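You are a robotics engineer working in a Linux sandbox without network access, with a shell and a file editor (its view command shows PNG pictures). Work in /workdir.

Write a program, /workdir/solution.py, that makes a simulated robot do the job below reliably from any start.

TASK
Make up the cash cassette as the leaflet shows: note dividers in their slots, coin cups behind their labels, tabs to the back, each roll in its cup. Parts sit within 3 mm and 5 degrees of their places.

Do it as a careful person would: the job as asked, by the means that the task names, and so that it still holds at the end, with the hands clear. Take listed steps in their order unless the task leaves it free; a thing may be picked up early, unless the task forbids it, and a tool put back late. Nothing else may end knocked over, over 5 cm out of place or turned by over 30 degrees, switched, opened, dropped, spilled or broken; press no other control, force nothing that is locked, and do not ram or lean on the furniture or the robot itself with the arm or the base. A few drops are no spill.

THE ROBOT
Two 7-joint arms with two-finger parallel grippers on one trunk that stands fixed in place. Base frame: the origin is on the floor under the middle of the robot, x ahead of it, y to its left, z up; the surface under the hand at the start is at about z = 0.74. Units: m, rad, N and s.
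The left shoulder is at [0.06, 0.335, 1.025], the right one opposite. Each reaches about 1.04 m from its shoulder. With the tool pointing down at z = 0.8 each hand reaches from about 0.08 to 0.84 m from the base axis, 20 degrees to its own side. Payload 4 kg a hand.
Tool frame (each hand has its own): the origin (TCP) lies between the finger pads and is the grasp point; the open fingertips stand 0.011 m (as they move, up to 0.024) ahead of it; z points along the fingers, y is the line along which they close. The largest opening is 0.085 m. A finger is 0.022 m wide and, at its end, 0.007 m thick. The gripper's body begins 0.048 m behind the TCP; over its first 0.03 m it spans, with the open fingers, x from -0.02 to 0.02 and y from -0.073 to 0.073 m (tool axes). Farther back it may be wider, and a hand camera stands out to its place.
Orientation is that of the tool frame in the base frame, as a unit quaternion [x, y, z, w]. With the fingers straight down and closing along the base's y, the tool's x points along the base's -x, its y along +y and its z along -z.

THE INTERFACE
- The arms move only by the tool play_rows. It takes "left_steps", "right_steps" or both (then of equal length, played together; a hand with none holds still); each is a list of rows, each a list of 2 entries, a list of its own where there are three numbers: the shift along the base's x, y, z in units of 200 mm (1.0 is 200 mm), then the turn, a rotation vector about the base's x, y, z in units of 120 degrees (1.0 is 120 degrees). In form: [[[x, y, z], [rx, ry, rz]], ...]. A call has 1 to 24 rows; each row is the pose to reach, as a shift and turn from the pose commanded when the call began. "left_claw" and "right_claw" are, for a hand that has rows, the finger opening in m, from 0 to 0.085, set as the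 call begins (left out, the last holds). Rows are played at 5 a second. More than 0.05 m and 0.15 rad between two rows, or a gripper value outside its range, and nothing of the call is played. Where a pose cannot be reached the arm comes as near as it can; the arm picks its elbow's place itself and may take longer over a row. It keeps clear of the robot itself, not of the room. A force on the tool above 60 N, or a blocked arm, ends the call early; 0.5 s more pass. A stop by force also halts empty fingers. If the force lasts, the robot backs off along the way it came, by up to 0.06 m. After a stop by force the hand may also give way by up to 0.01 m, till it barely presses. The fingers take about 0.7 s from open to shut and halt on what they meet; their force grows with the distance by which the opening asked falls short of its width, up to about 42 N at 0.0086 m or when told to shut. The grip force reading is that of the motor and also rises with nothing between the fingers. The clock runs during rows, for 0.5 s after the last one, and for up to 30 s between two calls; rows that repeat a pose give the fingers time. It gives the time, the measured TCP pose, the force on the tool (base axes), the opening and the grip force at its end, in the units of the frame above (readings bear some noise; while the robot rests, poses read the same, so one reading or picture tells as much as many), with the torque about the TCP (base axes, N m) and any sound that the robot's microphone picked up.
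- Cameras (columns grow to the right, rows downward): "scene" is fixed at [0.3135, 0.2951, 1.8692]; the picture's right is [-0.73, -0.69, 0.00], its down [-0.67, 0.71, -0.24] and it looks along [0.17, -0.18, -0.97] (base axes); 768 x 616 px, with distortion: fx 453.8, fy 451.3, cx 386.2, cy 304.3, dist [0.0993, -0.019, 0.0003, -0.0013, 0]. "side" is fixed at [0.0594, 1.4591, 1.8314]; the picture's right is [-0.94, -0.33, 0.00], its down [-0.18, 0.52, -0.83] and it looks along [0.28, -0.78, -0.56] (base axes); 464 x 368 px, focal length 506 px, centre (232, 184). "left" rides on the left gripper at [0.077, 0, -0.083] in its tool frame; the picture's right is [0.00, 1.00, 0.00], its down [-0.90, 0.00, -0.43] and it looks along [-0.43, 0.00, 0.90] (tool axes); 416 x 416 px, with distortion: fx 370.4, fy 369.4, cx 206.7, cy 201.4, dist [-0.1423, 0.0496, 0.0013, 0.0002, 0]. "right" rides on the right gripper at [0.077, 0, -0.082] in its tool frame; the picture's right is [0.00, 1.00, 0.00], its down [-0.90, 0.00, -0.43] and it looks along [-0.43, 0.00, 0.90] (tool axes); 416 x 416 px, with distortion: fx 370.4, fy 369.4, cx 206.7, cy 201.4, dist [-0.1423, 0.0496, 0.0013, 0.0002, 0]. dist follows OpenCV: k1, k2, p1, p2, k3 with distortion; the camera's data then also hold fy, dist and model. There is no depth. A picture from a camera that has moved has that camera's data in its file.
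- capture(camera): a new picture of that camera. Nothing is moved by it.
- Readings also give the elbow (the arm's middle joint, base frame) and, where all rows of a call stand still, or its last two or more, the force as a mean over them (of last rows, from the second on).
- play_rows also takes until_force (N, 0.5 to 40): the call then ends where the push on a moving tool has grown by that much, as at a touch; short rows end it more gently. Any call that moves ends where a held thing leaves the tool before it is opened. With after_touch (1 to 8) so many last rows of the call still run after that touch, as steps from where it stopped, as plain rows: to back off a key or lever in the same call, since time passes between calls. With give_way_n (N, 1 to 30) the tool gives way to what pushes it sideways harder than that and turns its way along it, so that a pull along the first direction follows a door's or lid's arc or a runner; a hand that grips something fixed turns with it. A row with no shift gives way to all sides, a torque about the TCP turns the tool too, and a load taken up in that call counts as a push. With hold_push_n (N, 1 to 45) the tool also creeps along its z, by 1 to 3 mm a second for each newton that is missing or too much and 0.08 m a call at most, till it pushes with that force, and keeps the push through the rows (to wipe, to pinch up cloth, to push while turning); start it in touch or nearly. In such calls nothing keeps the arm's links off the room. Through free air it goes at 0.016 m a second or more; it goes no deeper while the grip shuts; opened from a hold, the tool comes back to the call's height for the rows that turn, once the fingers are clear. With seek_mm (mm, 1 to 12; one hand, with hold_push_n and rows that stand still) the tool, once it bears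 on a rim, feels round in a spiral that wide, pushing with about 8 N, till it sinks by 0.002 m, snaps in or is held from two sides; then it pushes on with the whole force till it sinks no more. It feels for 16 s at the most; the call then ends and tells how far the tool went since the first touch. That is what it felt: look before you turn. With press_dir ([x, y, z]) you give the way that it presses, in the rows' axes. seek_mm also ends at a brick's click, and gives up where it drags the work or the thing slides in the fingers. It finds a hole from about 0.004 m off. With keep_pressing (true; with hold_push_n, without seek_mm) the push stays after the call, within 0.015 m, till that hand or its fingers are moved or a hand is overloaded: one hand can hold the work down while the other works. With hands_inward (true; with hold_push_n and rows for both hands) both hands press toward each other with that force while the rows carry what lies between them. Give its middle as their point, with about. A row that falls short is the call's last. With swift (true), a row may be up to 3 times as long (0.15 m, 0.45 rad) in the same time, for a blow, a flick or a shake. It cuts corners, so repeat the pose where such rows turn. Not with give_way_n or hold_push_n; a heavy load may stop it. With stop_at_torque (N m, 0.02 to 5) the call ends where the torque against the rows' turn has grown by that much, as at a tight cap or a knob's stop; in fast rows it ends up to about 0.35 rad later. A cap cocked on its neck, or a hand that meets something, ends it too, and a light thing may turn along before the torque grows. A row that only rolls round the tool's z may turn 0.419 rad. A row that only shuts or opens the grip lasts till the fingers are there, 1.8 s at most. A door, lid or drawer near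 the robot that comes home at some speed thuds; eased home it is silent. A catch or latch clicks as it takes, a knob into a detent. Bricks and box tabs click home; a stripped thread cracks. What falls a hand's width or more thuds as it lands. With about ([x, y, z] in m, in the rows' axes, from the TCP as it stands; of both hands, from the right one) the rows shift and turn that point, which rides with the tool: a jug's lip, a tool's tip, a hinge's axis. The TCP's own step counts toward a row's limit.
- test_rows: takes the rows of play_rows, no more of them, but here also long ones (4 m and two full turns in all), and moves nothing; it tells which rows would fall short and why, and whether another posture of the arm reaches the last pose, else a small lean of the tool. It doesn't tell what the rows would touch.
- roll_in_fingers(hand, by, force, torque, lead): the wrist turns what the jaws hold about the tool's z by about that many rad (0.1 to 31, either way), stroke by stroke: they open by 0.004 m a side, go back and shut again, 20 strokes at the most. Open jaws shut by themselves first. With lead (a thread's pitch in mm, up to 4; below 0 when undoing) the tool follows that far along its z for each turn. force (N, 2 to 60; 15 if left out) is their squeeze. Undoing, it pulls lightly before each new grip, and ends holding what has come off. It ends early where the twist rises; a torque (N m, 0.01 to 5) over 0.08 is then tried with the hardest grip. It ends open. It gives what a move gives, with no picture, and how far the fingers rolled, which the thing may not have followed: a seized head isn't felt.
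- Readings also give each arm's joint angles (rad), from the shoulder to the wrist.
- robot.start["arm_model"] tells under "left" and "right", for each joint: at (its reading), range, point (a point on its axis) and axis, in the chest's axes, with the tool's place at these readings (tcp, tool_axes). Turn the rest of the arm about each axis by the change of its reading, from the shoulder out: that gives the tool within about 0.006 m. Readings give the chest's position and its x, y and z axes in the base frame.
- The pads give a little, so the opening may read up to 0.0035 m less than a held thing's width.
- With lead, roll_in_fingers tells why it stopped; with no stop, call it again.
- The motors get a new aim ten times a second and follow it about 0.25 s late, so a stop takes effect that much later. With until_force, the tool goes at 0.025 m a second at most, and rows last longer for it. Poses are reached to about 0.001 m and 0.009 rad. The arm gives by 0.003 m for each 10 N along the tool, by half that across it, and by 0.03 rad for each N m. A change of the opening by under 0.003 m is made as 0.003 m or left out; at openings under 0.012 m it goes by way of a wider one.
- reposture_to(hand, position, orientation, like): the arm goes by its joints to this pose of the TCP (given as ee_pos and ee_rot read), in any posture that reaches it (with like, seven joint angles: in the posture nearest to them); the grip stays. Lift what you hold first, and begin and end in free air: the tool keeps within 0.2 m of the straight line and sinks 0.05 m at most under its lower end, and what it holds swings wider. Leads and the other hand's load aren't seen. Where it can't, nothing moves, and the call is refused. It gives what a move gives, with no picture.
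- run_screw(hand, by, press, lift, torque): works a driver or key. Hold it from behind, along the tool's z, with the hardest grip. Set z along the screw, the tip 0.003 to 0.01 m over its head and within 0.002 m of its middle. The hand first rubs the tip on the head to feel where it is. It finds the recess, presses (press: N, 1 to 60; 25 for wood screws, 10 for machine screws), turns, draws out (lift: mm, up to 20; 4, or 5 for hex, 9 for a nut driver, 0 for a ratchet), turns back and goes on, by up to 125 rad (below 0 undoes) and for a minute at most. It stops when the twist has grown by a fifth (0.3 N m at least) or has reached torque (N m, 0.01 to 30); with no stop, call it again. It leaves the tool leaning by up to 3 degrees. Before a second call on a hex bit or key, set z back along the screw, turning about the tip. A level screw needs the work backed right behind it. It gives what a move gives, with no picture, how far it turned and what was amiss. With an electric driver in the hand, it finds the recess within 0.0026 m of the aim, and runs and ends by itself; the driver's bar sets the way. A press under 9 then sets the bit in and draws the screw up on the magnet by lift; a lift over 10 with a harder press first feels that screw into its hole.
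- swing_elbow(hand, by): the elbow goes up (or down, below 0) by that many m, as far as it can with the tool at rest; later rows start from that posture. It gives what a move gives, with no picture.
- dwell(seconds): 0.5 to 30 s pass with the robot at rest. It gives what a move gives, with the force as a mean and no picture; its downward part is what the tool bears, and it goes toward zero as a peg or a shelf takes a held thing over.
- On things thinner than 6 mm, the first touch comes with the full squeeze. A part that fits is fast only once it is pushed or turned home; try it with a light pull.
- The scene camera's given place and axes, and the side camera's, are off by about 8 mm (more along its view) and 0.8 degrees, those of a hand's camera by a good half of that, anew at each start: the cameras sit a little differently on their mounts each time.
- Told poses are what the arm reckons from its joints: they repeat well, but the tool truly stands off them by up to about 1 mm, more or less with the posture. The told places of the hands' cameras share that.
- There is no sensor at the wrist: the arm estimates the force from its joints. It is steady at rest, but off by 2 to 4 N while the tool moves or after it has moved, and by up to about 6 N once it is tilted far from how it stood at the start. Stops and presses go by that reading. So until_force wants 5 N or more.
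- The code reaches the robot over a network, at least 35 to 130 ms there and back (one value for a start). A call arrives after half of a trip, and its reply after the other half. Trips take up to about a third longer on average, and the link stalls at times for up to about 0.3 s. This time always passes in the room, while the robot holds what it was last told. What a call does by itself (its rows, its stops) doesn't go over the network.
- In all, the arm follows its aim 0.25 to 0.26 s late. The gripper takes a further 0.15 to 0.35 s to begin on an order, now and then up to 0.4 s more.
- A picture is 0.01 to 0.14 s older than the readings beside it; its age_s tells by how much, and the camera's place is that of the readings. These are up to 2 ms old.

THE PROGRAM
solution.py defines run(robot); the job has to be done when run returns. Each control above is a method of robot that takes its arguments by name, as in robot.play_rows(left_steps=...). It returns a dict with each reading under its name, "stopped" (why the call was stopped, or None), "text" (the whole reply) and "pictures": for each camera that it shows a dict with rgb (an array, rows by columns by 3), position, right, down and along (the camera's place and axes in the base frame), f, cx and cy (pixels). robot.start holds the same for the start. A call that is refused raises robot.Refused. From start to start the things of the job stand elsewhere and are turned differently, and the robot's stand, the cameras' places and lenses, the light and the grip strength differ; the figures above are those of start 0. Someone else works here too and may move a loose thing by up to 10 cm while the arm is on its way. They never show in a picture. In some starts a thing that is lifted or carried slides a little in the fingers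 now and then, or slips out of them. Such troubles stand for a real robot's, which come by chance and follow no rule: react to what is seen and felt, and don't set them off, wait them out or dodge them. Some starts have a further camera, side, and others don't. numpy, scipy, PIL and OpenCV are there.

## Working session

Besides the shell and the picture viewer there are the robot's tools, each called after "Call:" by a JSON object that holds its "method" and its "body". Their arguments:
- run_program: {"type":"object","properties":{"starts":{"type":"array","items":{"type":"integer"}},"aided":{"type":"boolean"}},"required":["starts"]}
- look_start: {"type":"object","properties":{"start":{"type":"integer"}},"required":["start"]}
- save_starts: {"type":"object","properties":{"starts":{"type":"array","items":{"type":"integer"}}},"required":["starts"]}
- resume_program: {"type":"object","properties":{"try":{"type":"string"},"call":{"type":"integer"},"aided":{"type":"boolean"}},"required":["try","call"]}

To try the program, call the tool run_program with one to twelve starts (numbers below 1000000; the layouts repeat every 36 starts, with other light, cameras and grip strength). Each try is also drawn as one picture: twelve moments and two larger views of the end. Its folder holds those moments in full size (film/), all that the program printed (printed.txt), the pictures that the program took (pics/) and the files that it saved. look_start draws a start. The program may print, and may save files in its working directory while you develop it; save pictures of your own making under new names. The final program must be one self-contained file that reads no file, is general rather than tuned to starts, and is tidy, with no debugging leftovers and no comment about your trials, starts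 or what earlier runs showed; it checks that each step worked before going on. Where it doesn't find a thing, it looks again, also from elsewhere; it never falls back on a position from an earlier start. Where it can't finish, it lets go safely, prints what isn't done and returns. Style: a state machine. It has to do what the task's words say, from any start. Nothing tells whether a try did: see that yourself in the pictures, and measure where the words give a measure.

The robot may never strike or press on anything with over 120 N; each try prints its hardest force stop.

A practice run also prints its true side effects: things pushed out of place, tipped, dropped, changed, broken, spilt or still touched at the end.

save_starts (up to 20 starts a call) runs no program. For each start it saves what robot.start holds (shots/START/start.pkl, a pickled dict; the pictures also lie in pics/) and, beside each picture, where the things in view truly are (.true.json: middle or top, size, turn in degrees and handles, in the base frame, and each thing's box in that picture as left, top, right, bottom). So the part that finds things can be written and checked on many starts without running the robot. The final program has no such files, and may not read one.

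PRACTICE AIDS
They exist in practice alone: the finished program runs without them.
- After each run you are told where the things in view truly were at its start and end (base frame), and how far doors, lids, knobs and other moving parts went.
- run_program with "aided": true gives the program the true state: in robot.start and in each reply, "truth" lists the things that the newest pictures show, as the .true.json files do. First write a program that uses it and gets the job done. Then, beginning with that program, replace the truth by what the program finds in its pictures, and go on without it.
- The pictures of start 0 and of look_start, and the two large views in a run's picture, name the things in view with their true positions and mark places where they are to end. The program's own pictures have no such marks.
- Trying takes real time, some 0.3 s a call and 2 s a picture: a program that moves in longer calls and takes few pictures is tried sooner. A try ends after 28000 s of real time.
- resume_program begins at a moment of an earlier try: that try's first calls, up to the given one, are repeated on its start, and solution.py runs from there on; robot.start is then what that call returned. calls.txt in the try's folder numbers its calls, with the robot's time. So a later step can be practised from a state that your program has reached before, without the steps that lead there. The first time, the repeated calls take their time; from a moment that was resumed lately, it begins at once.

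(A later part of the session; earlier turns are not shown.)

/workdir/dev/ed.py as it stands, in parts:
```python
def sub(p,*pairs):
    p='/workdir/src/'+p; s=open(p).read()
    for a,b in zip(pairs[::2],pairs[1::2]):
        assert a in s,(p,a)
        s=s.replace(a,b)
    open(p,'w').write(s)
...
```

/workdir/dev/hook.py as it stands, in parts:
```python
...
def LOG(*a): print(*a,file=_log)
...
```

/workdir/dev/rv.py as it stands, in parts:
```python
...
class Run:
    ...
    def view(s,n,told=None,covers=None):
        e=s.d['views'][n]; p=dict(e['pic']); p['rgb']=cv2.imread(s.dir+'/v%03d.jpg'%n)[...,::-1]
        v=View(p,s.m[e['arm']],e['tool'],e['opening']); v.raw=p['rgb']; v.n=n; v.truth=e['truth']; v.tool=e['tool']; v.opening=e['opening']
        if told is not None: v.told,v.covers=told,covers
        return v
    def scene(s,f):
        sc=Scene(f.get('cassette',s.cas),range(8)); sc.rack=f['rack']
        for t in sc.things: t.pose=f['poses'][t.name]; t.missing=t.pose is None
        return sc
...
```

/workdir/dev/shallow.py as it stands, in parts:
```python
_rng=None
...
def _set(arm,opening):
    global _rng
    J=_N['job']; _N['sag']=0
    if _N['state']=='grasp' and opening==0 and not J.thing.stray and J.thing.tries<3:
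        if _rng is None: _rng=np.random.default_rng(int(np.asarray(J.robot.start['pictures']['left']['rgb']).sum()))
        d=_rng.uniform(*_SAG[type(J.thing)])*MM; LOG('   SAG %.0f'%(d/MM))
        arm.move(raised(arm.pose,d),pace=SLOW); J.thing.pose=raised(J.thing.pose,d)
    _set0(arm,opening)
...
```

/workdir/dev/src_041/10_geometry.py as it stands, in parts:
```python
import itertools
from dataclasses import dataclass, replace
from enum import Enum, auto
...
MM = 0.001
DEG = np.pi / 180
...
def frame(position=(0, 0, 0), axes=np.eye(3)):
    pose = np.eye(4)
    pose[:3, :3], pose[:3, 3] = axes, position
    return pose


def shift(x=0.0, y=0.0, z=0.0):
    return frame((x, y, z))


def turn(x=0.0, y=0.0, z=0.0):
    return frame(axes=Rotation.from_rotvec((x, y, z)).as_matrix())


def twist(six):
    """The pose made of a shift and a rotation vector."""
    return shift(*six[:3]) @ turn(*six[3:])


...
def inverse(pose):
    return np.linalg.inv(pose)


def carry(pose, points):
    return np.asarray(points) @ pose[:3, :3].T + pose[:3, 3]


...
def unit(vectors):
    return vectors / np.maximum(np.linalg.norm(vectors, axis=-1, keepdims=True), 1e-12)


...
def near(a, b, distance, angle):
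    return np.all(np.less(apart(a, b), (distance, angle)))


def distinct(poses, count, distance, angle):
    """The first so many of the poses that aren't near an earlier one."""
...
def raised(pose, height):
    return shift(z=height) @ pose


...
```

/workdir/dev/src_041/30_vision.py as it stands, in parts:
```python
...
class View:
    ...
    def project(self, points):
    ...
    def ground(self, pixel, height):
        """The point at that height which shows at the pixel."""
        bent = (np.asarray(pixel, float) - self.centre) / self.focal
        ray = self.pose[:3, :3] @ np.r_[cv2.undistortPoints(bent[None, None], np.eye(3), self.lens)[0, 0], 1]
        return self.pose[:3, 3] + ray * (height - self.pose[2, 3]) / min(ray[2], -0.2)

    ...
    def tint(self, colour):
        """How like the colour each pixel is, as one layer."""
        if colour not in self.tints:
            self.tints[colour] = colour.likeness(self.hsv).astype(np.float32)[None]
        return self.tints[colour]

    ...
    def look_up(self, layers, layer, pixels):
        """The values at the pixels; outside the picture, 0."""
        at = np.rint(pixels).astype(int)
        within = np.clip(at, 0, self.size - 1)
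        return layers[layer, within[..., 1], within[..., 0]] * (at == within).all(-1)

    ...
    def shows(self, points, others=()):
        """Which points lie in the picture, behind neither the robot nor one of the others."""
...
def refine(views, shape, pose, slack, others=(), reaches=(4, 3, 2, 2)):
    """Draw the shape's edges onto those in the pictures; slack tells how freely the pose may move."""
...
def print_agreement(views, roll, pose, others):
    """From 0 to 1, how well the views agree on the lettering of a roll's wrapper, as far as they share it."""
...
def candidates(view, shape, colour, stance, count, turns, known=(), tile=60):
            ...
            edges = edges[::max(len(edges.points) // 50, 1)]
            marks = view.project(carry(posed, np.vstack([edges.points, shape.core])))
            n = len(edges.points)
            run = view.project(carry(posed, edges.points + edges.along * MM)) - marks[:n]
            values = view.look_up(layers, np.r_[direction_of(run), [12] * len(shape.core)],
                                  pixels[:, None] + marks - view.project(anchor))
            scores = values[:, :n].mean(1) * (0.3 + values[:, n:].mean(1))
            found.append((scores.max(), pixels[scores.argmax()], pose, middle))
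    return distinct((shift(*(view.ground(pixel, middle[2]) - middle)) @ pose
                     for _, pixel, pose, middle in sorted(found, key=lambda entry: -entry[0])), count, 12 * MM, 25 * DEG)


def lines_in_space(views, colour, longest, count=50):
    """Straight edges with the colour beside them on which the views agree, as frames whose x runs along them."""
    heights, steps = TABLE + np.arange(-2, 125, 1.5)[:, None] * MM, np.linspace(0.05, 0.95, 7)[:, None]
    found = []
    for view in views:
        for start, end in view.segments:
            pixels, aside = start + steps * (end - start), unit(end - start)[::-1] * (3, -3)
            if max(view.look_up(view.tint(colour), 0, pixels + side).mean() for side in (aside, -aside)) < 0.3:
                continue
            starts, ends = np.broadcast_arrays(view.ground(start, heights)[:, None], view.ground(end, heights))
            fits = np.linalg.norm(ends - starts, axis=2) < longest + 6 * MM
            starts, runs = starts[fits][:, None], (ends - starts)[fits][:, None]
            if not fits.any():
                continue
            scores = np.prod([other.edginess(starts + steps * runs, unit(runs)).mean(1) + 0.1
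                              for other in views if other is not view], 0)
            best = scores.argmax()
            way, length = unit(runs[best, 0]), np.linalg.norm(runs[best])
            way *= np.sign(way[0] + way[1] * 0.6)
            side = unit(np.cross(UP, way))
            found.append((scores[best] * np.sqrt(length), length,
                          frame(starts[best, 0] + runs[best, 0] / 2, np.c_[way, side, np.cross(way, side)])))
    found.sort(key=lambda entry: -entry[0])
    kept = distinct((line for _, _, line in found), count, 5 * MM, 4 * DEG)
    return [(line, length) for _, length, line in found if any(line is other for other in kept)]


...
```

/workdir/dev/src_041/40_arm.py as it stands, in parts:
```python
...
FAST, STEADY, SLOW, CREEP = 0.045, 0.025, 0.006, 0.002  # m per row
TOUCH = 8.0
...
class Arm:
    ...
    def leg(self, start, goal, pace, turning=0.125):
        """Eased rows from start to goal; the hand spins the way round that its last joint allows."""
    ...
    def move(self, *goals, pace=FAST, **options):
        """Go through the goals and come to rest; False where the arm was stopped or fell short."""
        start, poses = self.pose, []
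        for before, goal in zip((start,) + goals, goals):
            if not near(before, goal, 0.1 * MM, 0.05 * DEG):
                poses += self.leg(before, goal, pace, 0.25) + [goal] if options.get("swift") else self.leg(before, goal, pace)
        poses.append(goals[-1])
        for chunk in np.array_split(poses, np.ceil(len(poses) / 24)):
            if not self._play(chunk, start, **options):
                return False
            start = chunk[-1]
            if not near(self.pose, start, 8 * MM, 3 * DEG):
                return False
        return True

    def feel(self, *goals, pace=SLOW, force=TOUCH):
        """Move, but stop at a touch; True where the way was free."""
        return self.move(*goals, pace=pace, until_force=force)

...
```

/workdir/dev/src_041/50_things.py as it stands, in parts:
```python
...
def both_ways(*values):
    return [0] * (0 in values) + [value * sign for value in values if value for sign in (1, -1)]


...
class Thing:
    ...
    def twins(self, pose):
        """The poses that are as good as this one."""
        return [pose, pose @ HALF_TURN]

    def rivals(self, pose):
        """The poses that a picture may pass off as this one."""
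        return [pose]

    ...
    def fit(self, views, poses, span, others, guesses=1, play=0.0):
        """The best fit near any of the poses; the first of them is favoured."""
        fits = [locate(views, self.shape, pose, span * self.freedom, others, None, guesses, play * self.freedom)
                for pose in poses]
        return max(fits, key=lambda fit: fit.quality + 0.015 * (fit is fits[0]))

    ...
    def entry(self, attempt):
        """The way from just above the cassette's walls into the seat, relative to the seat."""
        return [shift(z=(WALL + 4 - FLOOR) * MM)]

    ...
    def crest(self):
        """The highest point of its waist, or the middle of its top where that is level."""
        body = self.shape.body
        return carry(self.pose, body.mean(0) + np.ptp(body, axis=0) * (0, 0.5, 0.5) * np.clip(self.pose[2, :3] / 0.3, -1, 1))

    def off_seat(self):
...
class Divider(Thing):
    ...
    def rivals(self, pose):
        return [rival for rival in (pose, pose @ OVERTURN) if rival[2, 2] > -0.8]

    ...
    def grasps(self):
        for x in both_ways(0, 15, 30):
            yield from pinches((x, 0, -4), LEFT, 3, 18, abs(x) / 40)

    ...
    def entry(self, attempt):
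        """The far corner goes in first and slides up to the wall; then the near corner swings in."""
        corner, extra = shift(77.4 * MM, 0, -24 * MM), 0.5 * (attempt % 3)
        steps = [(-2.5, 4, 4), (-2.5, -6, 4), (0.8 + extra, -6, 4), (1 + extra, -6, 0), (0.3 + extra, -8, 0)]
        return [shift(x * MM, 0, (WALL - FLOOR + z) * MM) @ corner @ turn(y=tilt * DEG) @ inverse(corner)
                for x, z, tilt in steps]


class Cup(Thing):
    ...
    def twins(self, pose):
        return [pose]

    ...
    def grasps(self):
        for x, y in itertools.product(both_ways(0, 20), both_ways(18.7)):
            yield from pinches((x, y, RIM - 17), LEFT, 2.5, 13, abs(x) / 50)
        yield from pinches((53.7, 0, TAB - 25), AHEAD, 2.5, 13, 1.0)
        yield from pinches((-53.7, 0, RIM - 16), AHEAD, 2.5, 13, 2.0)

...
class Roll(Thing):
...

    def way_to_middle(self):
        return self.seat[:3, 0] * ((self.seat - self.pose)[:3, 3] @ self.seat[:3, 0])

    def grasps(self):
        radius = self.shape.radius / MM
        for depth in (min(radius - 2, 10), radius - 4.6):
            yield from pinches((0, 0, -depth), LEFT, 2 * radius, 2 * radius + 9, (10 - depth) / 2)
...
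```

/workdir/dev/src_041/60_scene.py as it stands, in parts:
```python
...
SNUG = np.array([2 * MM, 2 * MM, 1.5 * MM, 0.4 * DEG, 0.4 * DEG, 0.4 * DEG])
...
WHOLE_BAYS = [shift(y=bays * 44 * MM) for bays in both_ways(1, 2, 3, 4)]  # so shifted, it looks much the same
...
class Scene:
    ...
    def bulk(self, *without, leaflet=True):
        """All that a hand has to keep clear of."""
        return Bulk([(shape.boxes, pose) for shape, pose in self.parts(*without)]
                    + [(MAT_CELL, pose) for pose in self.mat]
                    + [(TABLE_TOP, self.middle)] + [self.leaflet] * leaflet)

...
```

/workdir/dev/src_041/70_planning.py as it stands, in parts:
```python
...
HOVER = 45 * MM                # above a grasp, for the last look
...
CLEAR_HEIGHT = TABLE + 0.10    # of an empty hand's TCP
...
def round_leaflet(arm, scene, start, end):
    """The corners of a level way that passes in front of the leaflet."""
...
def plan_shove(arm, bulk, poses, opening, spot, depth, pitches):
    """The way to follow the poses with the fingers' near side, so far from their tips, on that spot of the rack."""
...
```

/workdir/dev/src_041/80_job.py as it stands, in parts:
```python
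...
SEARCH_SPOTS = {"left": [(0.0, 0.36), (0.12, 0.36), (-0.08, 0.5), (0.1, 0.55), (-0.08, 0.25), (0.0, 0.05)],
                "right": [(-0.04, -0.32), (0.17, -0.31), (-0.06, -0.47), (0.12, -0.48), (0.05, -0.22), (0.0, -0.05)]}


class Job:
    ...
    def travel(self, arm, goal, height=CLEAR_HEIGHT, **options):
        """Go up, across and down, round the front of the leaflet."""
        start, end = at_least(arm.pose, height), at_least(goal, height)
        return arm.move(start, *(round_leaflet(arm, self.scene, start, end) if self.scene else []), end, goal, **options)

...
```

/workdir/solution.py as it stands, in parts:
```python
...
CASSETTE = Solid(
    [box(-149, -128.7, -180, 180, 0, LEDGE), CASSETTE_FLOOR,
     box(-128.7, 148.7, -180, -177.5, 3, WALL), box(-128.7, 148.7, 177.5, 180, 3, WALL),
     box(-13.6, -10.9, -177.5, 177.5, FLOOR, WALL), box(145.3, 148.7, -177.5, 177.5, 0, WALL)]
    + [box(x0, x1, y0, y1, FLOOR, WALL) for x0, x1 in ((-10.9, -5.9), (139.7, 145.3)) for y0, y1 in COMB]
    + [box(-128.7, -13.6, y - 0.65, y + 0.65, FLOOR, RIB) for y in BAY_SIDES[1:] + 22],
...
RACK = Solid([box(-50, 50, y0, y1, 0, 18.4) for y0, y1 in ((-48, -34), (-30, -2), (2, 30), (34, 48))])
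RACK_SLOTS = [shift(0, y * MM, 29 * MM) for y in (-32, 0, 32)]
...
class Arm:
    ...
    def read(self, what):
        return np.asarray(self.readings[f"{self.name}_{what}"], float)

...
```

View /workdir/view/a.png

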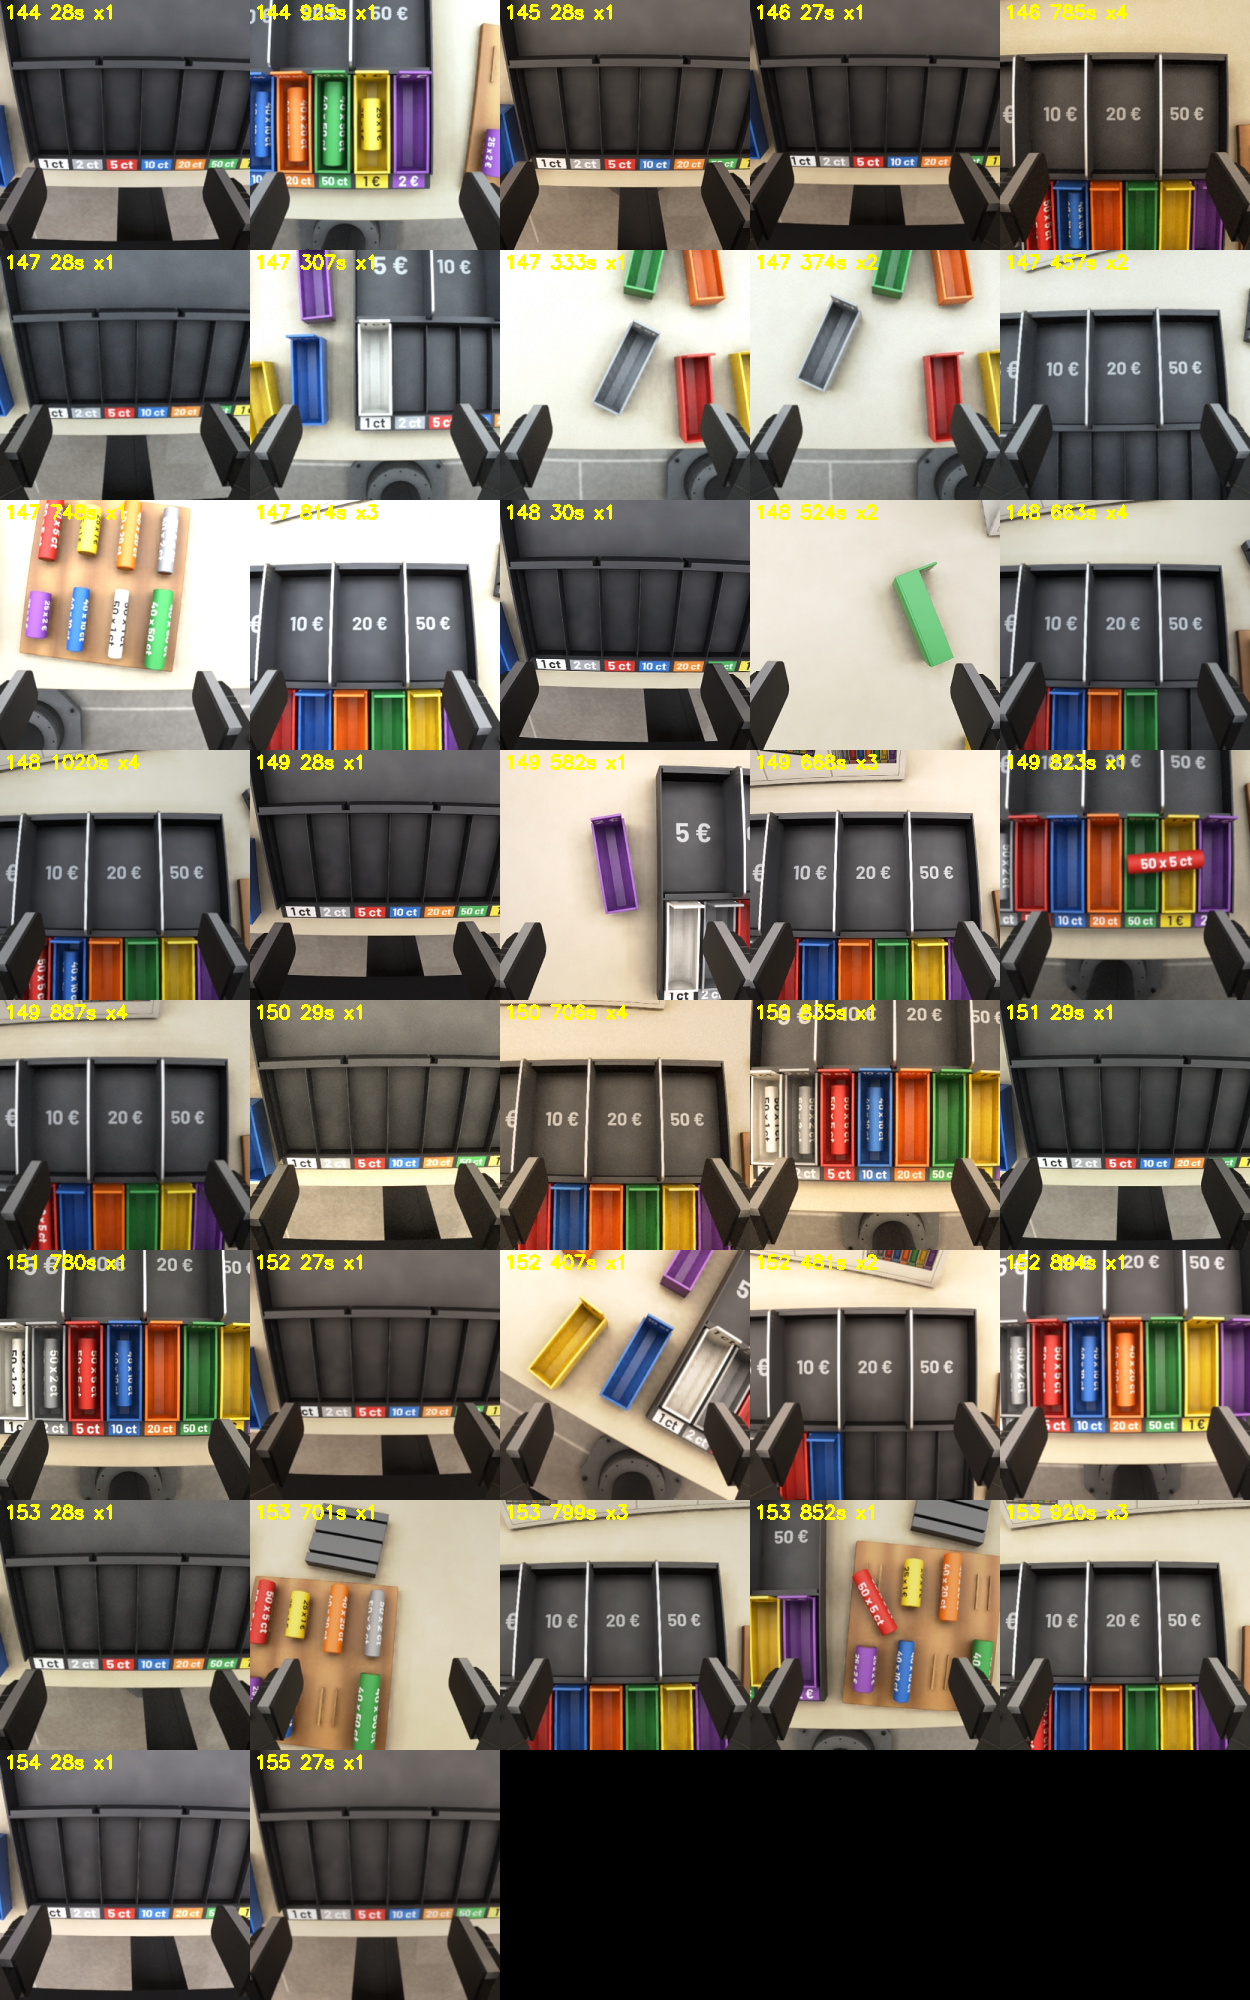

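```bash
cd /workdir && awk 'length>120{print FILENAME": "FNR": "length": "$0}' src/*.py; python3 - <<'E'
import ast,re
s=open('/workdir/solution.py').read(); t=ast.parse(s)
names=set()
for n in ast.walk(t):
    if isinstance(n,(ast.FunctionDef,ast.ClassDef)): names.add(n.name)
    if isinstance(n,ast.Name) and isinstance(n.ctx,ast.Store): names.add(n.id)
    if isinstance(n,ast.Attribute) and isinstance(n.ctx,ast.Store): names.add(n.attr)
    if isinstance(n,ast.alias): names.add(n.asname or n.name)
print([n for n in names if len(re.findall(r'\b'+n+r'\b',s))<2 and not n.startswith('on_')])
for f in ast.walk(t):
    if isinstance(f,ast.FunctionDef):
        used={n.id for n in ast.walk(f) if isinstance(n,ast.Name) and isinstance(n.ctx,ast.Load)}
        st={n.id for n in ast.walk(f) if isinstance(n,ast.Name) and isinstance(n.ctx,ast.Store)}|{a.arg for a in f.args.args}
        u=st-used-{'self','_'}
        if u: print(f.name,u)
E
grep -n "self.robot" solution.py
```

```text
src/30_vision.py: 363: 121:                      for _, pixel, pose, middle in sorted(found, key=lambda entry: -entry[0])), count, 12 * MM, 25 * DEG)
src/30_vision.py: 424: 123:             likeness += view.look_up(view.tint(colour), 0, view.project(carry(pose, shape.core) + slides[:, None])).mean(1)
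src/40_arm.py: 131: 126:                 poses += self.leg(before, goal, pace, 0.25) + [goal] if options.get("swift") else self.leg(before, goal, pace)
src/50_things.py: 138: 125:         return carry(self.pose, body.mean(0) + np.ptp(body, axis=0) * (0, 0.5, 0.5) * np.clip(self.pose[2, :3] / 0.3, -1, 1))
src/50_things.py: 150: 121:         return self.pose is not None and np.mean([view.shows(carry(self.pose, self.shape.core)) for view in views]) > 0.9
src/50_things.py: 172: 122:         return self.rivals(pose) + [pose @ rim @ turn(x=angle * DEG) @ inverse(rim) for angle in both_ways(7, 14, 21, 28)]
src/50_things.py: 256: 124:         return replace(fit, quality=(fit.quality + print_agreement(views, self.shape, self.twins(fit.pose)[0], others)) / 2)
src/60_scene.py: 53: 124:         places = itertools.product(np.arange(0.17, 0.36, 0.015), np.arange(-0.24, 0.25, 0.015), np.arange(-30, 31, 6) * DEG)
src/70_planning.py: 371: 122:     shoves = (plan_shove(arm, scene.bulk(RACK), [scene.rack @ twist(way * share * part) for part in (0, 0, 0.5, 1)], 0.07,
src/70_planning.py: 372: 125:                          (0, RACK_SLOTS[0][1, 3], RACK.bounds[1, 2] - 3.5 * MM), 0, (40, 50, 30)) for share in (1, 0.7, 0.4))
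src/80_job.py: 63: 121:         return arm.move(start, *(round_leaflet(arm, self.scene, start, end) if self.scene else []), end, goal, **options)
src/80_job.py: 144: 122:             qualities = [refine(views, CASSETTE, cassette @ slip, SNUG / 10).quality for slip in [np.eye(4), *WHOLE_BAYS]]
src/80_job.py: 177: 121:         poses = [thing.pose @ turn(x=skew * DEG) for skew in (both_ways(0, 8, 16, 24) if self.plan.grasp.grope else [0])]
src/80_job.py: 219: 125:         if isinstance(last, Roll) and last.seated and last.centrings < 3 and np.linalg.norm(last.way_to_middle()) > 2.3 * MM:
src/80_job.py: 228: 122:         self.thing = min((thing for thing in undone if type(thing) is type(undone[0])), key=lambda thing: thing.postponed)
src/80_job.py: 251: 123:         spots = [carry(scene.middle, (x, y, 0)) for x, y in itertools.product((-0.07, 0.07, 0.2), np.arange(-4, 5) * 0.15)]
src/80_job.py: 272: 123:             self.plan = None if thing.stray else planner(self.arm, thing, thing.pose, [*thing.grasps()], scene.bulk(thing))
src/80_job.py: 309: 124:         if self.travel(arm, raised(tool, HOVER), CLEAR_HEIGHT + 0.06, claw=drag.opening) and arm.feel(raised(tool, 5 * MM)):
src/80_job.py: 313: 124:             arm.feel(frame(drag.stroke + unit(drag.stroke) * MM) @ start, pace=CREEP, force=15.0 if drag.bearing else TOUCH)
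['__getitem__']
edges {'up'}
proven {'others', 'views'}
has_own_print {'others', 'views', 'pose'}
is_laid_out {'pose', 'view'}
entry {'attempt'}
759:        self.robot, self.name, self.readings = robot, name, readings
778:        self.readings.update(self.robot.capture(camera=self.name))
825:        except self.robot.Refused:
835:        return self._call(self.robot.play_rows, **options)
876:        return self._call(self.robot.reposture_to, hand=self.name, position=pose[:3, 3].tolist(),
1888:        self.robot = robot
```

```bash
cd /workdir/dev && python3 - <<'E'
from ed import *
sub('10_geometry.py','import itertools\n','''"""Makes up the cash cassette: first the note dividers, then the coin cups, then the coin rolls.

Everything is found by fitting its shape to the pictures of the two hand cameras, which are first
calibrated on the cassette. The state machine in Job then takes each part through

    CHOOSE -> FIND -> PLAN -> GRASP -> CARRY -> ALIGN -> LOWER -> CHECK

with one hand working and the other watching from the side. A part that has slipped, or isn't where
it should be, is looked for from several sides (HUNT), freed if it is hemmed in (DRAG) and passed to
the other hand if it lies the wrong way up (HAND_OVER). At the end every part is inspected once more.
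"""
import itertools
''')
sub('30_vision.py','''    return distinct((shift(*(view.ground(pixel, middle[2]) - middle)) @ pose
                     for _, pixel, pose, middle in sorted(found, key=lambda entry: -entry[0])), count, 12 * MM, 25 * DEG)
''','''    found.sort(key=lambda entry: -entry[0])
    poses = (shift(*(view.ground(pixel, middle[2]) - middle)) @ pose for _, pixel, pose, middle in found)
    return distinct(poses, count, 12 * MM, 25 * DEG)
''','''            likeness += view.look_up(view.tint(colour), 0, view.project(carry(pose, shape.core) + slides[:, None])).mean(1)
''','''            pixels = view.project(carry(pose, shape.core) + slides[:, None])
            likeness += view.look_up(view.tint(colour), 0, pixels).mean(1)
''')
sub('40_arm.py','''            if not near(before, goal, 0.1 * MM, 0.05 * DEG):
                poses += self.leg(before, goal, pace, 0.25) + [goal] if options.get("swift") else self.leg(before, goal, pace)
''','''            if near(before, goal, 0.1 * MM, 0.05 * DEG):
                continue
            if options.get("swift"):  # it may turn faster; the repeated goal keeps it from cutting the corner
                poses += self.leg(before, goal, pace, 0.25) + [goal]
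            else:
                poses += self.leg(before, goal, pace)
''')
sub('50_things.py','''        body = self.shape.body
        return carry(self.pose, body.mean(0) + np.ptp(body, axis=0) * (0, 0.5, 0.5) * np.clip(self.pose[2, :3] / 0.3, -1, 1))
''','''        body, upward = self.shape.body, np.clip(self.pose[2, :3] / 0.3, -1, 1)
        return carry(self.pose, body.mean(0) + np.ptp(body, axis=0) * (0, 0.5, 0.5) * upward)
''','''        return self.pose is not None and np.mean([view.shows(carry(self.pose, self.shape.core)) for view in views]) > 0.9
''','''        if self.pose is None:
            return False
        return np.mean([view.shows(carry(self.pose, self.shape.core)) for view in views]) > 0.9
''','''        return self.rivals(pose) + [pose @ rim @ turn(x=angle * DEG) @ inverse(rim) for angle in both_ways(7, 14, 21, 28)]
''','''        leaning = [pose @ rim @ turn(x=angle * DEG) @ inverse(rim) for angle in both_ways(7, 14, 21, 28)]
        return self.rivals(pose) + leaning
''','''        return replace(fit, quality=(fit.quality + print_agreement(views, self.shape, self.twins(fit.pose)[0], others)) / 2)
''','''        agreement = print_agreement(views, self.shape, self.twins(fit.pose)[0], others)
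        return replace(fit, quality=(fit.quality + agreement) / 2)
''','''    def way_to_middle(self):
        return self.seat[:3, 0] * ((self.seat - self.pose)[:3, 3] @ self.seat[:3, 0])
''','''    def way_to_middle(self):
        return self.seat[:3, 0] * ((self.seat - self.pose)[:3, 3] @ self.seat[:3, 0])

    def wants_centring(self):
        return self.seated and self.centrings < 3 and np.linalg.norm(self.way_to_middle()) > 2.3 * MM
''')
sub('60_scene.py','''        places = itertools.product(np.arange(0.17, 0.36, 0.015), np.arange(-0.24, 0.25, 0.015), np.arange(-30, 31, 6) * DEG)
''','''        places = itertools.product(np.arange(0.17, 0.36, 0.015), np.arange(-0.24, 0.25, 0.015),
                                   np.arange(-30, 31, 6) * DEG)
''')
sub('70_planning.py','''    shoves = (plan_shove(arm, scene.bulk(RACK), [scene.rack @ twist(way * share * part) for part in (0, 0, 0.5, 1)], 0.07,
                         (0, RACK_SLOTS[0][1, 3], RACK.bounds[1, 2] - 3.5 * MM), 0, (40, 50, 30)) for share in (1, 0.7, 0.4))
''','''    spot = (0, RACK_SLOTS[0][1, 3], RACK.bounds[1, 2] - 3.5 * MM)
    paths = ([scene.rack @ twist(way * share * part) for part in (0, 0, 0.5, 1)] for share in (1, 0.7, 0.4))
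    shoves = (plan_shove(arm, scene.bulk(RACK), poses, 0.07, spot, 0, (40, 50, 30)) for poses in paths)
''')
sub('80_job.py','''        self.robot = robot
''','','''        return arm.move(start, *(round_leaflet(arm, self.scene, start, end) if self.scene else []), end, goal, **options)
''','''        detour = round_leaflet(arm, self.scene, start, end) if self.scene else []
        return arm.move(start, *detour, end, goal, **options)
''','''            qualities = [refine(views, CASSETTE, cassette @ slip, SNUG / 10).quality for slip in [np.eye(4), *WHOLE_BAYS]]
''','''            qualities = [refine(views, CASSETTE, cassette @ slip, SNUG / 10).quality
                         for slip in [np.eye(4), *WHOLE_BAYS]]
''','''        poses = [thing.pose @ turn(x=skew * DEG) for skew in (both_ways(0, 8, 16, 24) if self.plan.grasp.grope else [0])]
''','''        skews = both_ways(0, 8, 16, 24) if self.plan.grasp.grope else [0]
        poses = [thing.pose @ turn(x=skew * DEG) for skew in skews]
''','''last.seated and last.centrings < 3 and np.linalg.norm(last.way_to_middle()) > 2.3 * MM:''','last.wants_centring():',
'''        self.thing = min((thing for thing in undone if type(thing) is type(undone[0])), key=lambda thing: thing.postponed)
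''','''        due = [thing for thing in undone if type(thing) is type(undone[0])]
        self.thing = min(due, key=lambda thing: thing.postponed)
''','''        spots = [carry(scene.middle, (x, y, 0)) for x, y in itertools.product((-0.07, 0.07, 0.2), np.arange(-4, 5) * 0.15)]
        looks = [(spot, 0.3) for spot in spots]
''','''        looks = [(carry(scene.middle, (x, y, 0)), 0.3) for x, y in HUNT_SPOTS]
''','''(0.05, -0.22), (0.0, -0.05)]}
''','''(0.05, -0.22), (0.0, -0.05)]}
HUNT_SPOTS = list(itertools.product((-0.07, 0.07, 0.2), np.arange(-4, 5) * 0.15))
''','''            self.plan = None if thing.stray else planner(self.arm, thing, thing.pose, [*thing.grasps()], scene.bulk(thing))
''','''            grasps = [*thing.grasps()]
            self.plan = None if thing.stray else planner(self.arm, thing, thing.pose, grasps, scene.bulk(thing))
''','''        if self.travel(arm, raised(tool, HOVER), CLEAR_HEIGHT + 0.06, claw=drag.opening) and arm.feel(raised(tool, 5 * MM)):
''','''        above = self.travel(arm, raised(tool, HOVER), CLEAR_HEIGHT + 0.06, claw=drag.opening)
        if above and arm.feel(raised(tool, 5 * MM)):
''','''            arm.feel(frame(drag.stroke + unit(drag.stroke) * MM) @ start, pace=CREEP, force=15.0 if drag.bearing else TOUCH)
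''','''            end = frame(drag.stroke + unit(drag.stroke) * MM) @ start
            arm.feel(end, pace=CREEP, force=15.0 if drag.bearing else TOUCH)
''')
E
sed -i 's/J\.robot\.start/J.arm.robot.start/' dropc.py shallow.py; grep -n "\.robot\b" hook.py dropc.py shallow.py
./build.sh final; awk 'length>120' ../solution.py
cat dropc.py | sed 's/P_DROP=.*/P_DROP={Divider:.25,Cup:.2,Roll:.5}/' > blind.py; cat >> blind.py <<'E'
_blind={}
_ex0=Scene._examine
def _ex(s,V,t):
    if t.stray and t.missing:
        if t.name not in _blind:
            _blind[t.name]=0 if any(_blind.values()) or _rng.random()>.4 else int(_rng.integers(1,3)); LOG('   BLIND',t.name,_blind[t.name])
        if t.vain_hunts<_blind[t.name]: return
    _ex0(s,V,t)
Scene._examine=_ex
E
./build.sh /workdir/dev/blind.py
```

```text
dropc.py:8:    if _rng is None: _rng=np.random.default_rng(int(np.asarray(J.arm.robot.start['pictures']['left']['rgb']).sum()))
shallow.py:8:        if _rng is None: _rng=np.random.default_rng(int(np.asarray(J.arm.robot.start['pictures']['left']['rgb']).sum()))
2384 solution.py
2514 solution.py
```

Call:
{"method": "run_program", "body": {"starts": [1109,1117,1002,1013,1027,1044], "aided": true}}

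```text
start 1109: the program ran to its end; ended at 2136 s after 966 calls; force stops 0; side effects: none; picture: runs/042_start1109/film.png
truly, at the start (base frame, m): note divider middle [0.758, -0.25, 0.769], turned -63.0 degrees; note divider middle [0.786, -0.236, 0.769], turned -63.0 degrees; note divider middle [0.815, -0.222, 0.769], turned -63.0 degrees; one cent cup middle [0.695, 0.351, 0.767], turned -85.0 degrees; two cent cup middle [0.542, 0.507, 0.767], turned -70.0 degrees; five cent cup middle [0.513, 0.416, 0.767], turned -84.0 degrees; ten cent cup middle [0.519, 0.278, 0.767], turned -98.0 degrees; twenty cent cup middle [0.677, 0.432, 0.767], turned -89.0 degrees; fifty cent cup middle [0.702, 0.515, 0.767], turned -111.0 degrees; one euro cup middle [0.535, 0.352, 0.767], turned -89.0 degrees; two euro cup middle [0.692, 0.279, 0.767], turned -93.0 degrees; one cent roll middle [0.523, -0.292, 0.758], turned -95.0 degrees; two cent roll middle [0.63, -0.351, 0.76], turned -95.0 degrees; five cent roll middle [0.644, -0.202, 0.761], turned -95.0 degrees; ten cent roll middle [0.528, -0.241, 0.76], turned -95.0 degrees; twenty cent roll middle [0.635, -0.302, 0.761], turned -95.0 degrees
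truly, at the end (base frame, m): note divider middle [0.696, -0.038, 0.771], turned 0.0 degrees; note divider middle [0.696, 0.05, 0.771], turned -180.0 degrees; note divider middle [0.697, 0.138, 0.771], turned 0.0 degrees; one cent cup middle [0.559, 0.204, 0.774], turned -90.0 degrees; two cent cup middle [0.557, 0.16, 0.774], turned -90.0 degrees; five cent cup middle [0.558, 0.116, 0.774], turned -90.0 degrees; ten cent cup middle [0.558, 0.072, 0.774], turned -90.0 degrees; twenty cent cup middle [0.559, 0.028, 0.774], turned -90.0 degrees; fifty cent cup middle [0.557, -0.016, 0.774], turned -90.0 degrees; one euro cup middle [0.559, -0.06, 0.774], turned -90.0 degrees; two euro cup middle [0.558, -0.104, 0.774], turned -90.0 degrees; one cent roll middle [0.558, 0.204, 0.759], turned -90.0 degrees; two cent roll middle [0.559, 0.161, 0.76], turned -89.0 degrees; five cent roll middle [0.557, 0.116, 0.762], turned -91.0 degrees; ten cent roll middle [0.559, 0.074, 0.761], turned -90.0 degrees; twenty cent roll middle [0.558, 0.028, 0.762], turned -88.0 degrees
The cassette is made up.
t2136 middleD:dr; 10ctcup:d.r; 1ctroll:dr; 2ctroll:dmr; 5ctroll:dr; 50ctroll:d.mmrm; 1euroroll:d.mr

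start 1117: the program ran to its end; ended at 2071 s after 949 calls; force stops 0; side effects: none; picture: runs/042_start1117/film.png
truly, at the start (base frame, m): note divider middle [0.853, -0.315, 0.769], turned -82.0 degrees; note divider middle [0.885, -0.311, 0.769], turned -82.0 degrees; note divider middle [0.917, -0.306, 0.769], turned -82.0 degrees; one cent cup middle [0.738, 0.31, 0.767], turned -88.0 degrees; two cent cup middle [0.599, 0.49, 0.767], turned -80.0 degrees; five cent cup middle [0.598, 0.407, 0.767], turned -79.0 degrees; ten cent cup middle [0.559, 0.219, 0.767], turned -92.0 degrees; twenty cent cup middle [0.841, 0.371, 0.767], turned -86.0 degrees; fifty cent cup middle [0.748, 0.446, 0.767], turned -75.0 degrees; one euro cup middle [0.567, 0.295, 0.767], turned -84.0 degrees; two euro cup middle [0.758, 0.225, 0.767], turned -93.0 degrees; one cent roll middle [0.575, -0.345, 0.758], turned -87.0 degrees; two cent roll middle [0.689, -0.388, 0.76], turned -87.0 degrees; five cent roll middle [0.681, -0.238, 0.761], turned -87.0 degrees; ten cent roll middle [0.572, -0.294, 0.76], turned -87.0 degrees; twenty cent roll middle [0.686, -0.338, 0.761], turned -87.0 degrees
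truly, at the end (base frame, m): note divider middle [0.747, -0.088, 0.771], turned 0.0 degrees; note divider middle [0.746, 0.0, 0.771], turned 0.0 degrees; note divider middle [0.747, 0.088, 0.771], turned -180.0 degrees; one cent cup middle [0.609, 0.154, 0.774], turned -90.0 degrees; two cent cup middle [0.608, 0.11, 0.774], turned -90.0 degrees; five cent cup middle [0.608, 0.066, 0.774], turned -90.0 degrees; ten cent cup middle [0.608, 0.022, 0.774], turned -90.0 degrees; twenty cent cup middle [0.608, -0.022, 0.774], turned -90.0 degrees; fifty cent cup middle [0.608, -0.066, 0.774], turned -90.0 degrees; one euro cup middle [0.609, -0.11, 0.774], turned -90.0 degrees; two euro cup middle [0.608, -0.154, 0.774], turned -90.0 degrees; one cent roll middle [0.607, 0.154, 0.759], turned -90.0 degrees; two cent roll middle [0.607, 0.108, 0.761], turned -91.0 degrees; five cent roll middle [0.609, 0.067, 0.762], turned -90.0 degrees; ten cent roll middle [0.607, 0.022, 0.761], turned -89.0 degrees; twenty cent roll middle [0.607, -0.022, 0.762], turned -91.0 degrees
The cassette is made up.
t2071 rightD:p; middleD:d.Hr; leftD:dHr; 2ctcup:g; 10ctcup:g; 1ctroll:dr; 20ctroll:dr; 1euroroll:dr; 2euroroll:d

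start 1002: the program ran to its end; ended at 2770 s after 1256 calls; force stops 0; side effects: none; picture: runs/042_start1002/film.png
truly, at the start (base frame, m): note divider middle [0.832, -0.396, 0.769], turned -97.0 degrees; note divider middle [0.864, -0.4, 0.769], turned -97.0 degrees; note divider middle [0.896, -0.404, 0.769], turned -97.0 degrees; one cent cup middle [0.751, 0.246, 0.767], turned -86.0 degrees; two cent cup middle [0.554, 0.412, 0.767], turned -94.0 degrees; five cent cup middle [0.591, 0.343, 0.767], turned -92.0 degrees; ten cent cup middle [0.57, 0.188, 0.767], turned -96.0 degrees; twenty cent cup middle [0.776, 0.314, 0.767], turned -93.0 degrees; fifty cent cup middle [0.691, 0.444, 0.767], turned -109.0 degrees; one euro cup middle [0.602, 0.269, 0.767], turned -80.0 degrees; two euro cup middle [0.744, 0.181, 0.767], turned -90.0 degrees; one cent roll middle [0.563, -0.43, 0.758], turned -98.0 degrees; two cent roll middle [0.668, -0.494, 0.76], turned -98.0 degrees; five cent roll middle [0.688, -0.346, 0.761], turned -98.0 degrees; ten cent roll middle [0.571, -0.379, 0.76], turned -98.0 degrees; twenty cent roll middle [0.674, -0.445, 0.761], turned -98.0 degrees
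truly, at the end (base frame, m): note divider middle [0.747, -0.137, 0.771], turned -180.0 degrees; note divider middle [0.747, -0.049, 0.771], turned -180.0 degrees; note divider middle [0.747, 0.039, 0.771], turned -180.0 degrees; one cent cup middle [0.607, 0.105, 0.774], turned -90.0 degrees; two cent cup middle [0.608, 0.061, 0.774], turned -90.0 degrees; five cent cup middle [0.608, 0.016, 0.774], turned -90.0 degrees; ten cent cup middle [0.608, -0.027, 0.774], turned -90.0 degrees; twenty cent cup middle [0.608, -0.072, 0.774], turned -90.0 degrees; fifty cent cup middle [0.607, -0.115, 0.774], turned -90.0 degrees; one euro cup middle [0.608, -0.159, 0.774], turned -90.0 degrees; two euro cup middle [0.609, -0.203, 0.774], turned -90.0 degrees; one cent roll middle [0.608, 0.105, 0.759], turned 90.0 degrees; two cent roll middle [0.608, 0.059, 0.761], turned -90.0 degrees; five cent roll middle [0.606, 0.018, 0.762], turned -90.0 degrees; ten cent roll middle [0.608, -0.029, 0.761], turned 90.0 degrees; twenty cent roll middle [0.606, -0.071, 0.762], turned -89.0 degrees
The cassette is made up.
t2770 rightD:p; leftD:r; 1ctcup:dHr; 2ctcup:dr; 1eurocup:d..; 2eurocup:r; 1ctroll:dmr; 5ctroll:d.mr; 10ctroll:dr; 50ctroll:dr; 1euroroll:dmr

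start 1013: the program ran to its end; ended at 2359 s after 1077 calls; force stops 0; side effects: none; picture: runs/042_start1013/film.png
truly, at the start (base frame, m): note divider middle [0.665, -0.324, 0.769], turned -77.0 degrees; note divider middle [0.696, -0.317, 0.769], turned -77.0 degrees; note divider middle [0.727, -0.309, 0.769], turned -77.0 degrees; one cent cup middle [0.62, 0.308, 0.767], turned -90.0 degrees; two cent cup middle [0.411, 0.487, 0.767], turned -54.0 degrees; five cent cup middle [0.425, 0.379, 0.767], turned -91.0 degrees; ten cent cup middle [0.43, 0.232, 0.767], turned -99.0 degrees; twenty cent cup middle [0.589, 0.373, 0.767], turned -92.0 degrees; fifty cent cup middle [0.687, 0.443, 0.767], turned -89.0 degrees; one euro cup middle [0.431, 0.315, 0.767], turned -87.0 degrees; two euro cup middle [0.638, 0.224, 0.767], turned -88.0 degrees; one cent roll middle [0.419, -0.355, 0.758], turned -85.0 degrees; two cent roll middle [0.535, -0.393, 0.76], turned -85.0 degrees; five cent roll middle [0.522, -0.245, 0.761], turned -85.0 degrees; ten cent roll middle [0.415, -0.303, 0.76], turned -85.0 degrees; twenty cent roll middle [0.531, -0.344, 0.761], turned -85.0 degrees
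truly, at the end (base frame, m): note divider middle [0.596, -0.088, 0.771], turned -180.0 degrees; note divider middle [0.597, 0.0, 0.771], turned 180.0 degrees; note divider middle [0.596, 0.088, 0.771], turned -180.0 degrees; one cent cup middle [0.458, 0.154, 0.774], turned -90.0 degrees; two cent cup middle [0.458, 0.11, 0.774], turned -90.0 degrees; five cent cup middle [0.458, 0.066, 0.774], turned -90.0 degrees; ten cent cup middle [0.457, 0.022, 0.774], turned -90.0 degrees; twenty cent cup middle [0.459, -0.022, 0.774], turned -90.0 degrees; fifty cent cup middle [0.458, -0.066, 0.774], turned -90.0 degrees; one euro cup middle [0.458, -0.11, 0.774], turned -90.0 degrees; two euro cup middle [0.458, -0.154, 0.774], turned -90.0 degrees; one cent roll middle [0.458, 0.155, 0.759], turned -90.0 degrees; two cent roll middle [0.458, 0.109, 0.761], turned -90.0 degrees; five cent roll middle [0.458, 0.067, 0.762], turned -90.0 degrees; ten cent roll middle [0.458, 0.022, 0.761], turned -89.0 degrees; twenty cent roll middle [0.457, -0.022, 0.762], turned -92.0 degrees
The cassette is made up.
t2359 rightD:.r; 20ctcup:.; 50ctcup:d..; 2eurocup:g..; 2ctroll:dc.r; 5ctroll:dr; 20ctroll:d.mr; 2euroroll:NN

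start 1027: the program ran to its end; ended at 2696 s after 1227 calls; force stops 0; side effects: none; picture: runs/042_start1027/film.png
truly, at the start (base frame, m): note divider middle [0.711, -0.405, 0.769], turned -113.0 degrees; note divider middle [0.74, -0.417, 0.769], turned -113.0 degrees; note divider middle [0.77, -0.43, 0.769], turned -113.0 degrees; one cent cup middle [0.616, 0.202, 0.767], turned -86.0 degrees; two cent cup middle [0.464, 0.357, 0.767], turned -91.0 degrees; five cent cup middle [0.47, 0.28, 0.767], turned -104.0 degrees; ten cent cup middle [0.482, 0.134, 0.767], turned -87.0 degrees; twenty cent cup middle [0.63, 0.272, 0.767], turned -87.0 degrees; fifty cent cup middle [0.678, 0.346, 0.767], turned -101.0 degrees; one euro cup middle [0.486, 0.203, 0.767], turned -94.0 degrees; two euro cup middle [0.643, 0.134, 0.767], turned -95.0 degrees; one cent roll middle [0.463, -0.485, 0.758], turned -93.0 degrees; two cent roll middle [0.572, -0.539, 0.76], turned -93.0 degrees; five cent roll middle [0.58, -0.39, 0.761], turned -93.0 degrees; ten cent roll middle [0.466, -0.434, 0.76], turned -93.0 degrees; twenty cent roll middle [0.575, -0.49, 0.761], turned -93.0 degrees
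truly, at the end (base frame, m): note divider middle [0.647, -0.188, 0.771], turned -180.0 degrees; note divider middle [0.647, -0.1, 0.771], turned -180.0 degrees; note divider middle [0.646, -0.011, 0.771], turned -180.0 degrees; one cent cup middle [0.508, 0.054, 0.774], turned -90.0 degrees; two cent cup middle [0.509, 0.011, 0.774], turned -90.0 degrees; five cent cup middle [0.509, -0.034, 0.774], turned -90.0 degrees; ten cent cup middle [0.508, -0.078, 0.774], turned -90.0 degrees; twenty cent cup middle [0.509, -0.175, 0.774], turned -90.0 degrees; fifty cent cup middle [0.51, -0.121, 0.779], turned -90.0 degrees; one euro cup middle [0.486, 0.203, 0.767], turned -94.0 degrees; two euro cup middle [0.508, -0.254, 0.774], turned -90.0 degrees; one cent roll middle [0.463, -0.485, 0.758], turned -93.0 degrees; two cent roll middle [0.572, -0.539, 0.76], turned -93.0 degrees; five cent roll middle [0.58, -0.39, 0.761], turned -93.0 degrees; ten cent roll middle [0.466, -0.434, 0.76], turned -93.0 degrees; twenty cent roll middle [0.575, -0.49, 0.761], turned -93.0 degrees
Not done: 20 ct cup, 50 ct cup, 1 euro cup, 1 ct roll, 2 ct roll, 5 ct roll, 10 ct roll, 20 ct roll, 50 ct roll, 1 euro roll, 2 euro roll
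t2696 rightD:ddHr; leftD:r; 5ctcup:N; 10ctcup:dr; 20ctcup:d..NNN; 50ctcup:dbbbbblXbbbbblbbbbblgNNN; 1eurocup:NNN; 2eurocup:r

start 1044: the program ran to its end; ended at 2674 s after 1254 calls; force stops 0; side effects: none; picture: runs/042_start1044/film.png
truly, at the start (base frame, m): note divider middle [0.723, -0.311, 0.769], turned -127.0 degrees; note divider middle [0.748, -0.33, 0.769], turned -127.0 degrees; note divider middle [0.774, -0.349, 0.769], turned -127.0 degrees; one cent cup middle [0.645, 0.301, 0.767], turned -88.0 degrees; two cent cup middle [0.465, 0.457, 0.767], turned -68.0 degrees; five cent cup middle [0.499, 0.364, 0.767], turned -90.0 degrees; ten cent cup middle [0.461, 0.239, 0.767], turned -95.0 degrees; twenty cent cup middle [0.721, 0.374, 0.767], turned -87.0 degrees; fifty cent cup middle [0.634, 0.485, 0.767], turned -95.0 degrees; one euro cup middle [0.485, 0.302, 0.767], turned -89.0 degrees; two euro cup middle [0.65, 0.23, 0.767], turned -97.0 degrees; one cent roll middle [0.461, -0.36, 0.758], turned -97.0 degrees; two cent roll middle [0.566, -0.422, 0.76], turned -97.0 degrees; five cent roll middle [0.584, -0.274, 0.761], turned -97.0 degrees; ten cent roll middle [0.467, -0.309, 0.76], turned -97.0 degrees; twenty cent roll middle [0.572, -0.373, 0.761], turned -97.0 degrees
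truly, at the end (base frame, m): note divider middle [0.647, -0.088, 0.771], turned -180.0 degrees; note divider middle [0.646, 0.088, 0.771], turned -180.0 degrees; note divider middle [0.647, 0.0, 0.771], turned -180.0 degrees; one cent cup middle [0.508, 0.154, 0.774], turned -90.0 degrees; two cent cup middle [0.508, 0.11, 0.774], turned -90.0 degrees; five cent cup middle [0.509, 0.066, 0.774], turned -90.0 degrees; ten cent cup middle [0.507, 0.022, 0.774], turned -90.0 degrees; twenty cent cup middle [0.508, -0.022, 0.774], turned -90.0 degrees; fifty cent cup middle [0.508, -0.066, 0.774], turned -90.0 degrees; one euro cup middle [0.509, -0.11, 0.774], turned -90.0 degrees; two euro cup middle [0.508, -0.154, 0.774], turned -90.0 degrees; one cent roll middle [0.509, 0.154, 0.759], turned -90.0 degrees; two cent roll middle [0.509, 0.11, 0.761], turned 90.0 degrees; five cent roll middle [0.508, 0.067, 0.762], turned -90.0 degrees; ten cent roll middle [0.508, 0.022, 0.761], turned -90.0 degrees; twenty cent roll middle [0.508, -0.022, 0.762], turned -89.0 degrees
The cassette is made up.
t2674 middleD:d..H; leftD:dgHdHr; 2ctcup:g; 10ctcup:dr; 2eurocup:dr; 2ctroll:dnnnnr; 5ctroll:d.mr; 10ctroll:dr; 50ctroll:dr; 1euroroll:c.; 2euroroll:c.
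```

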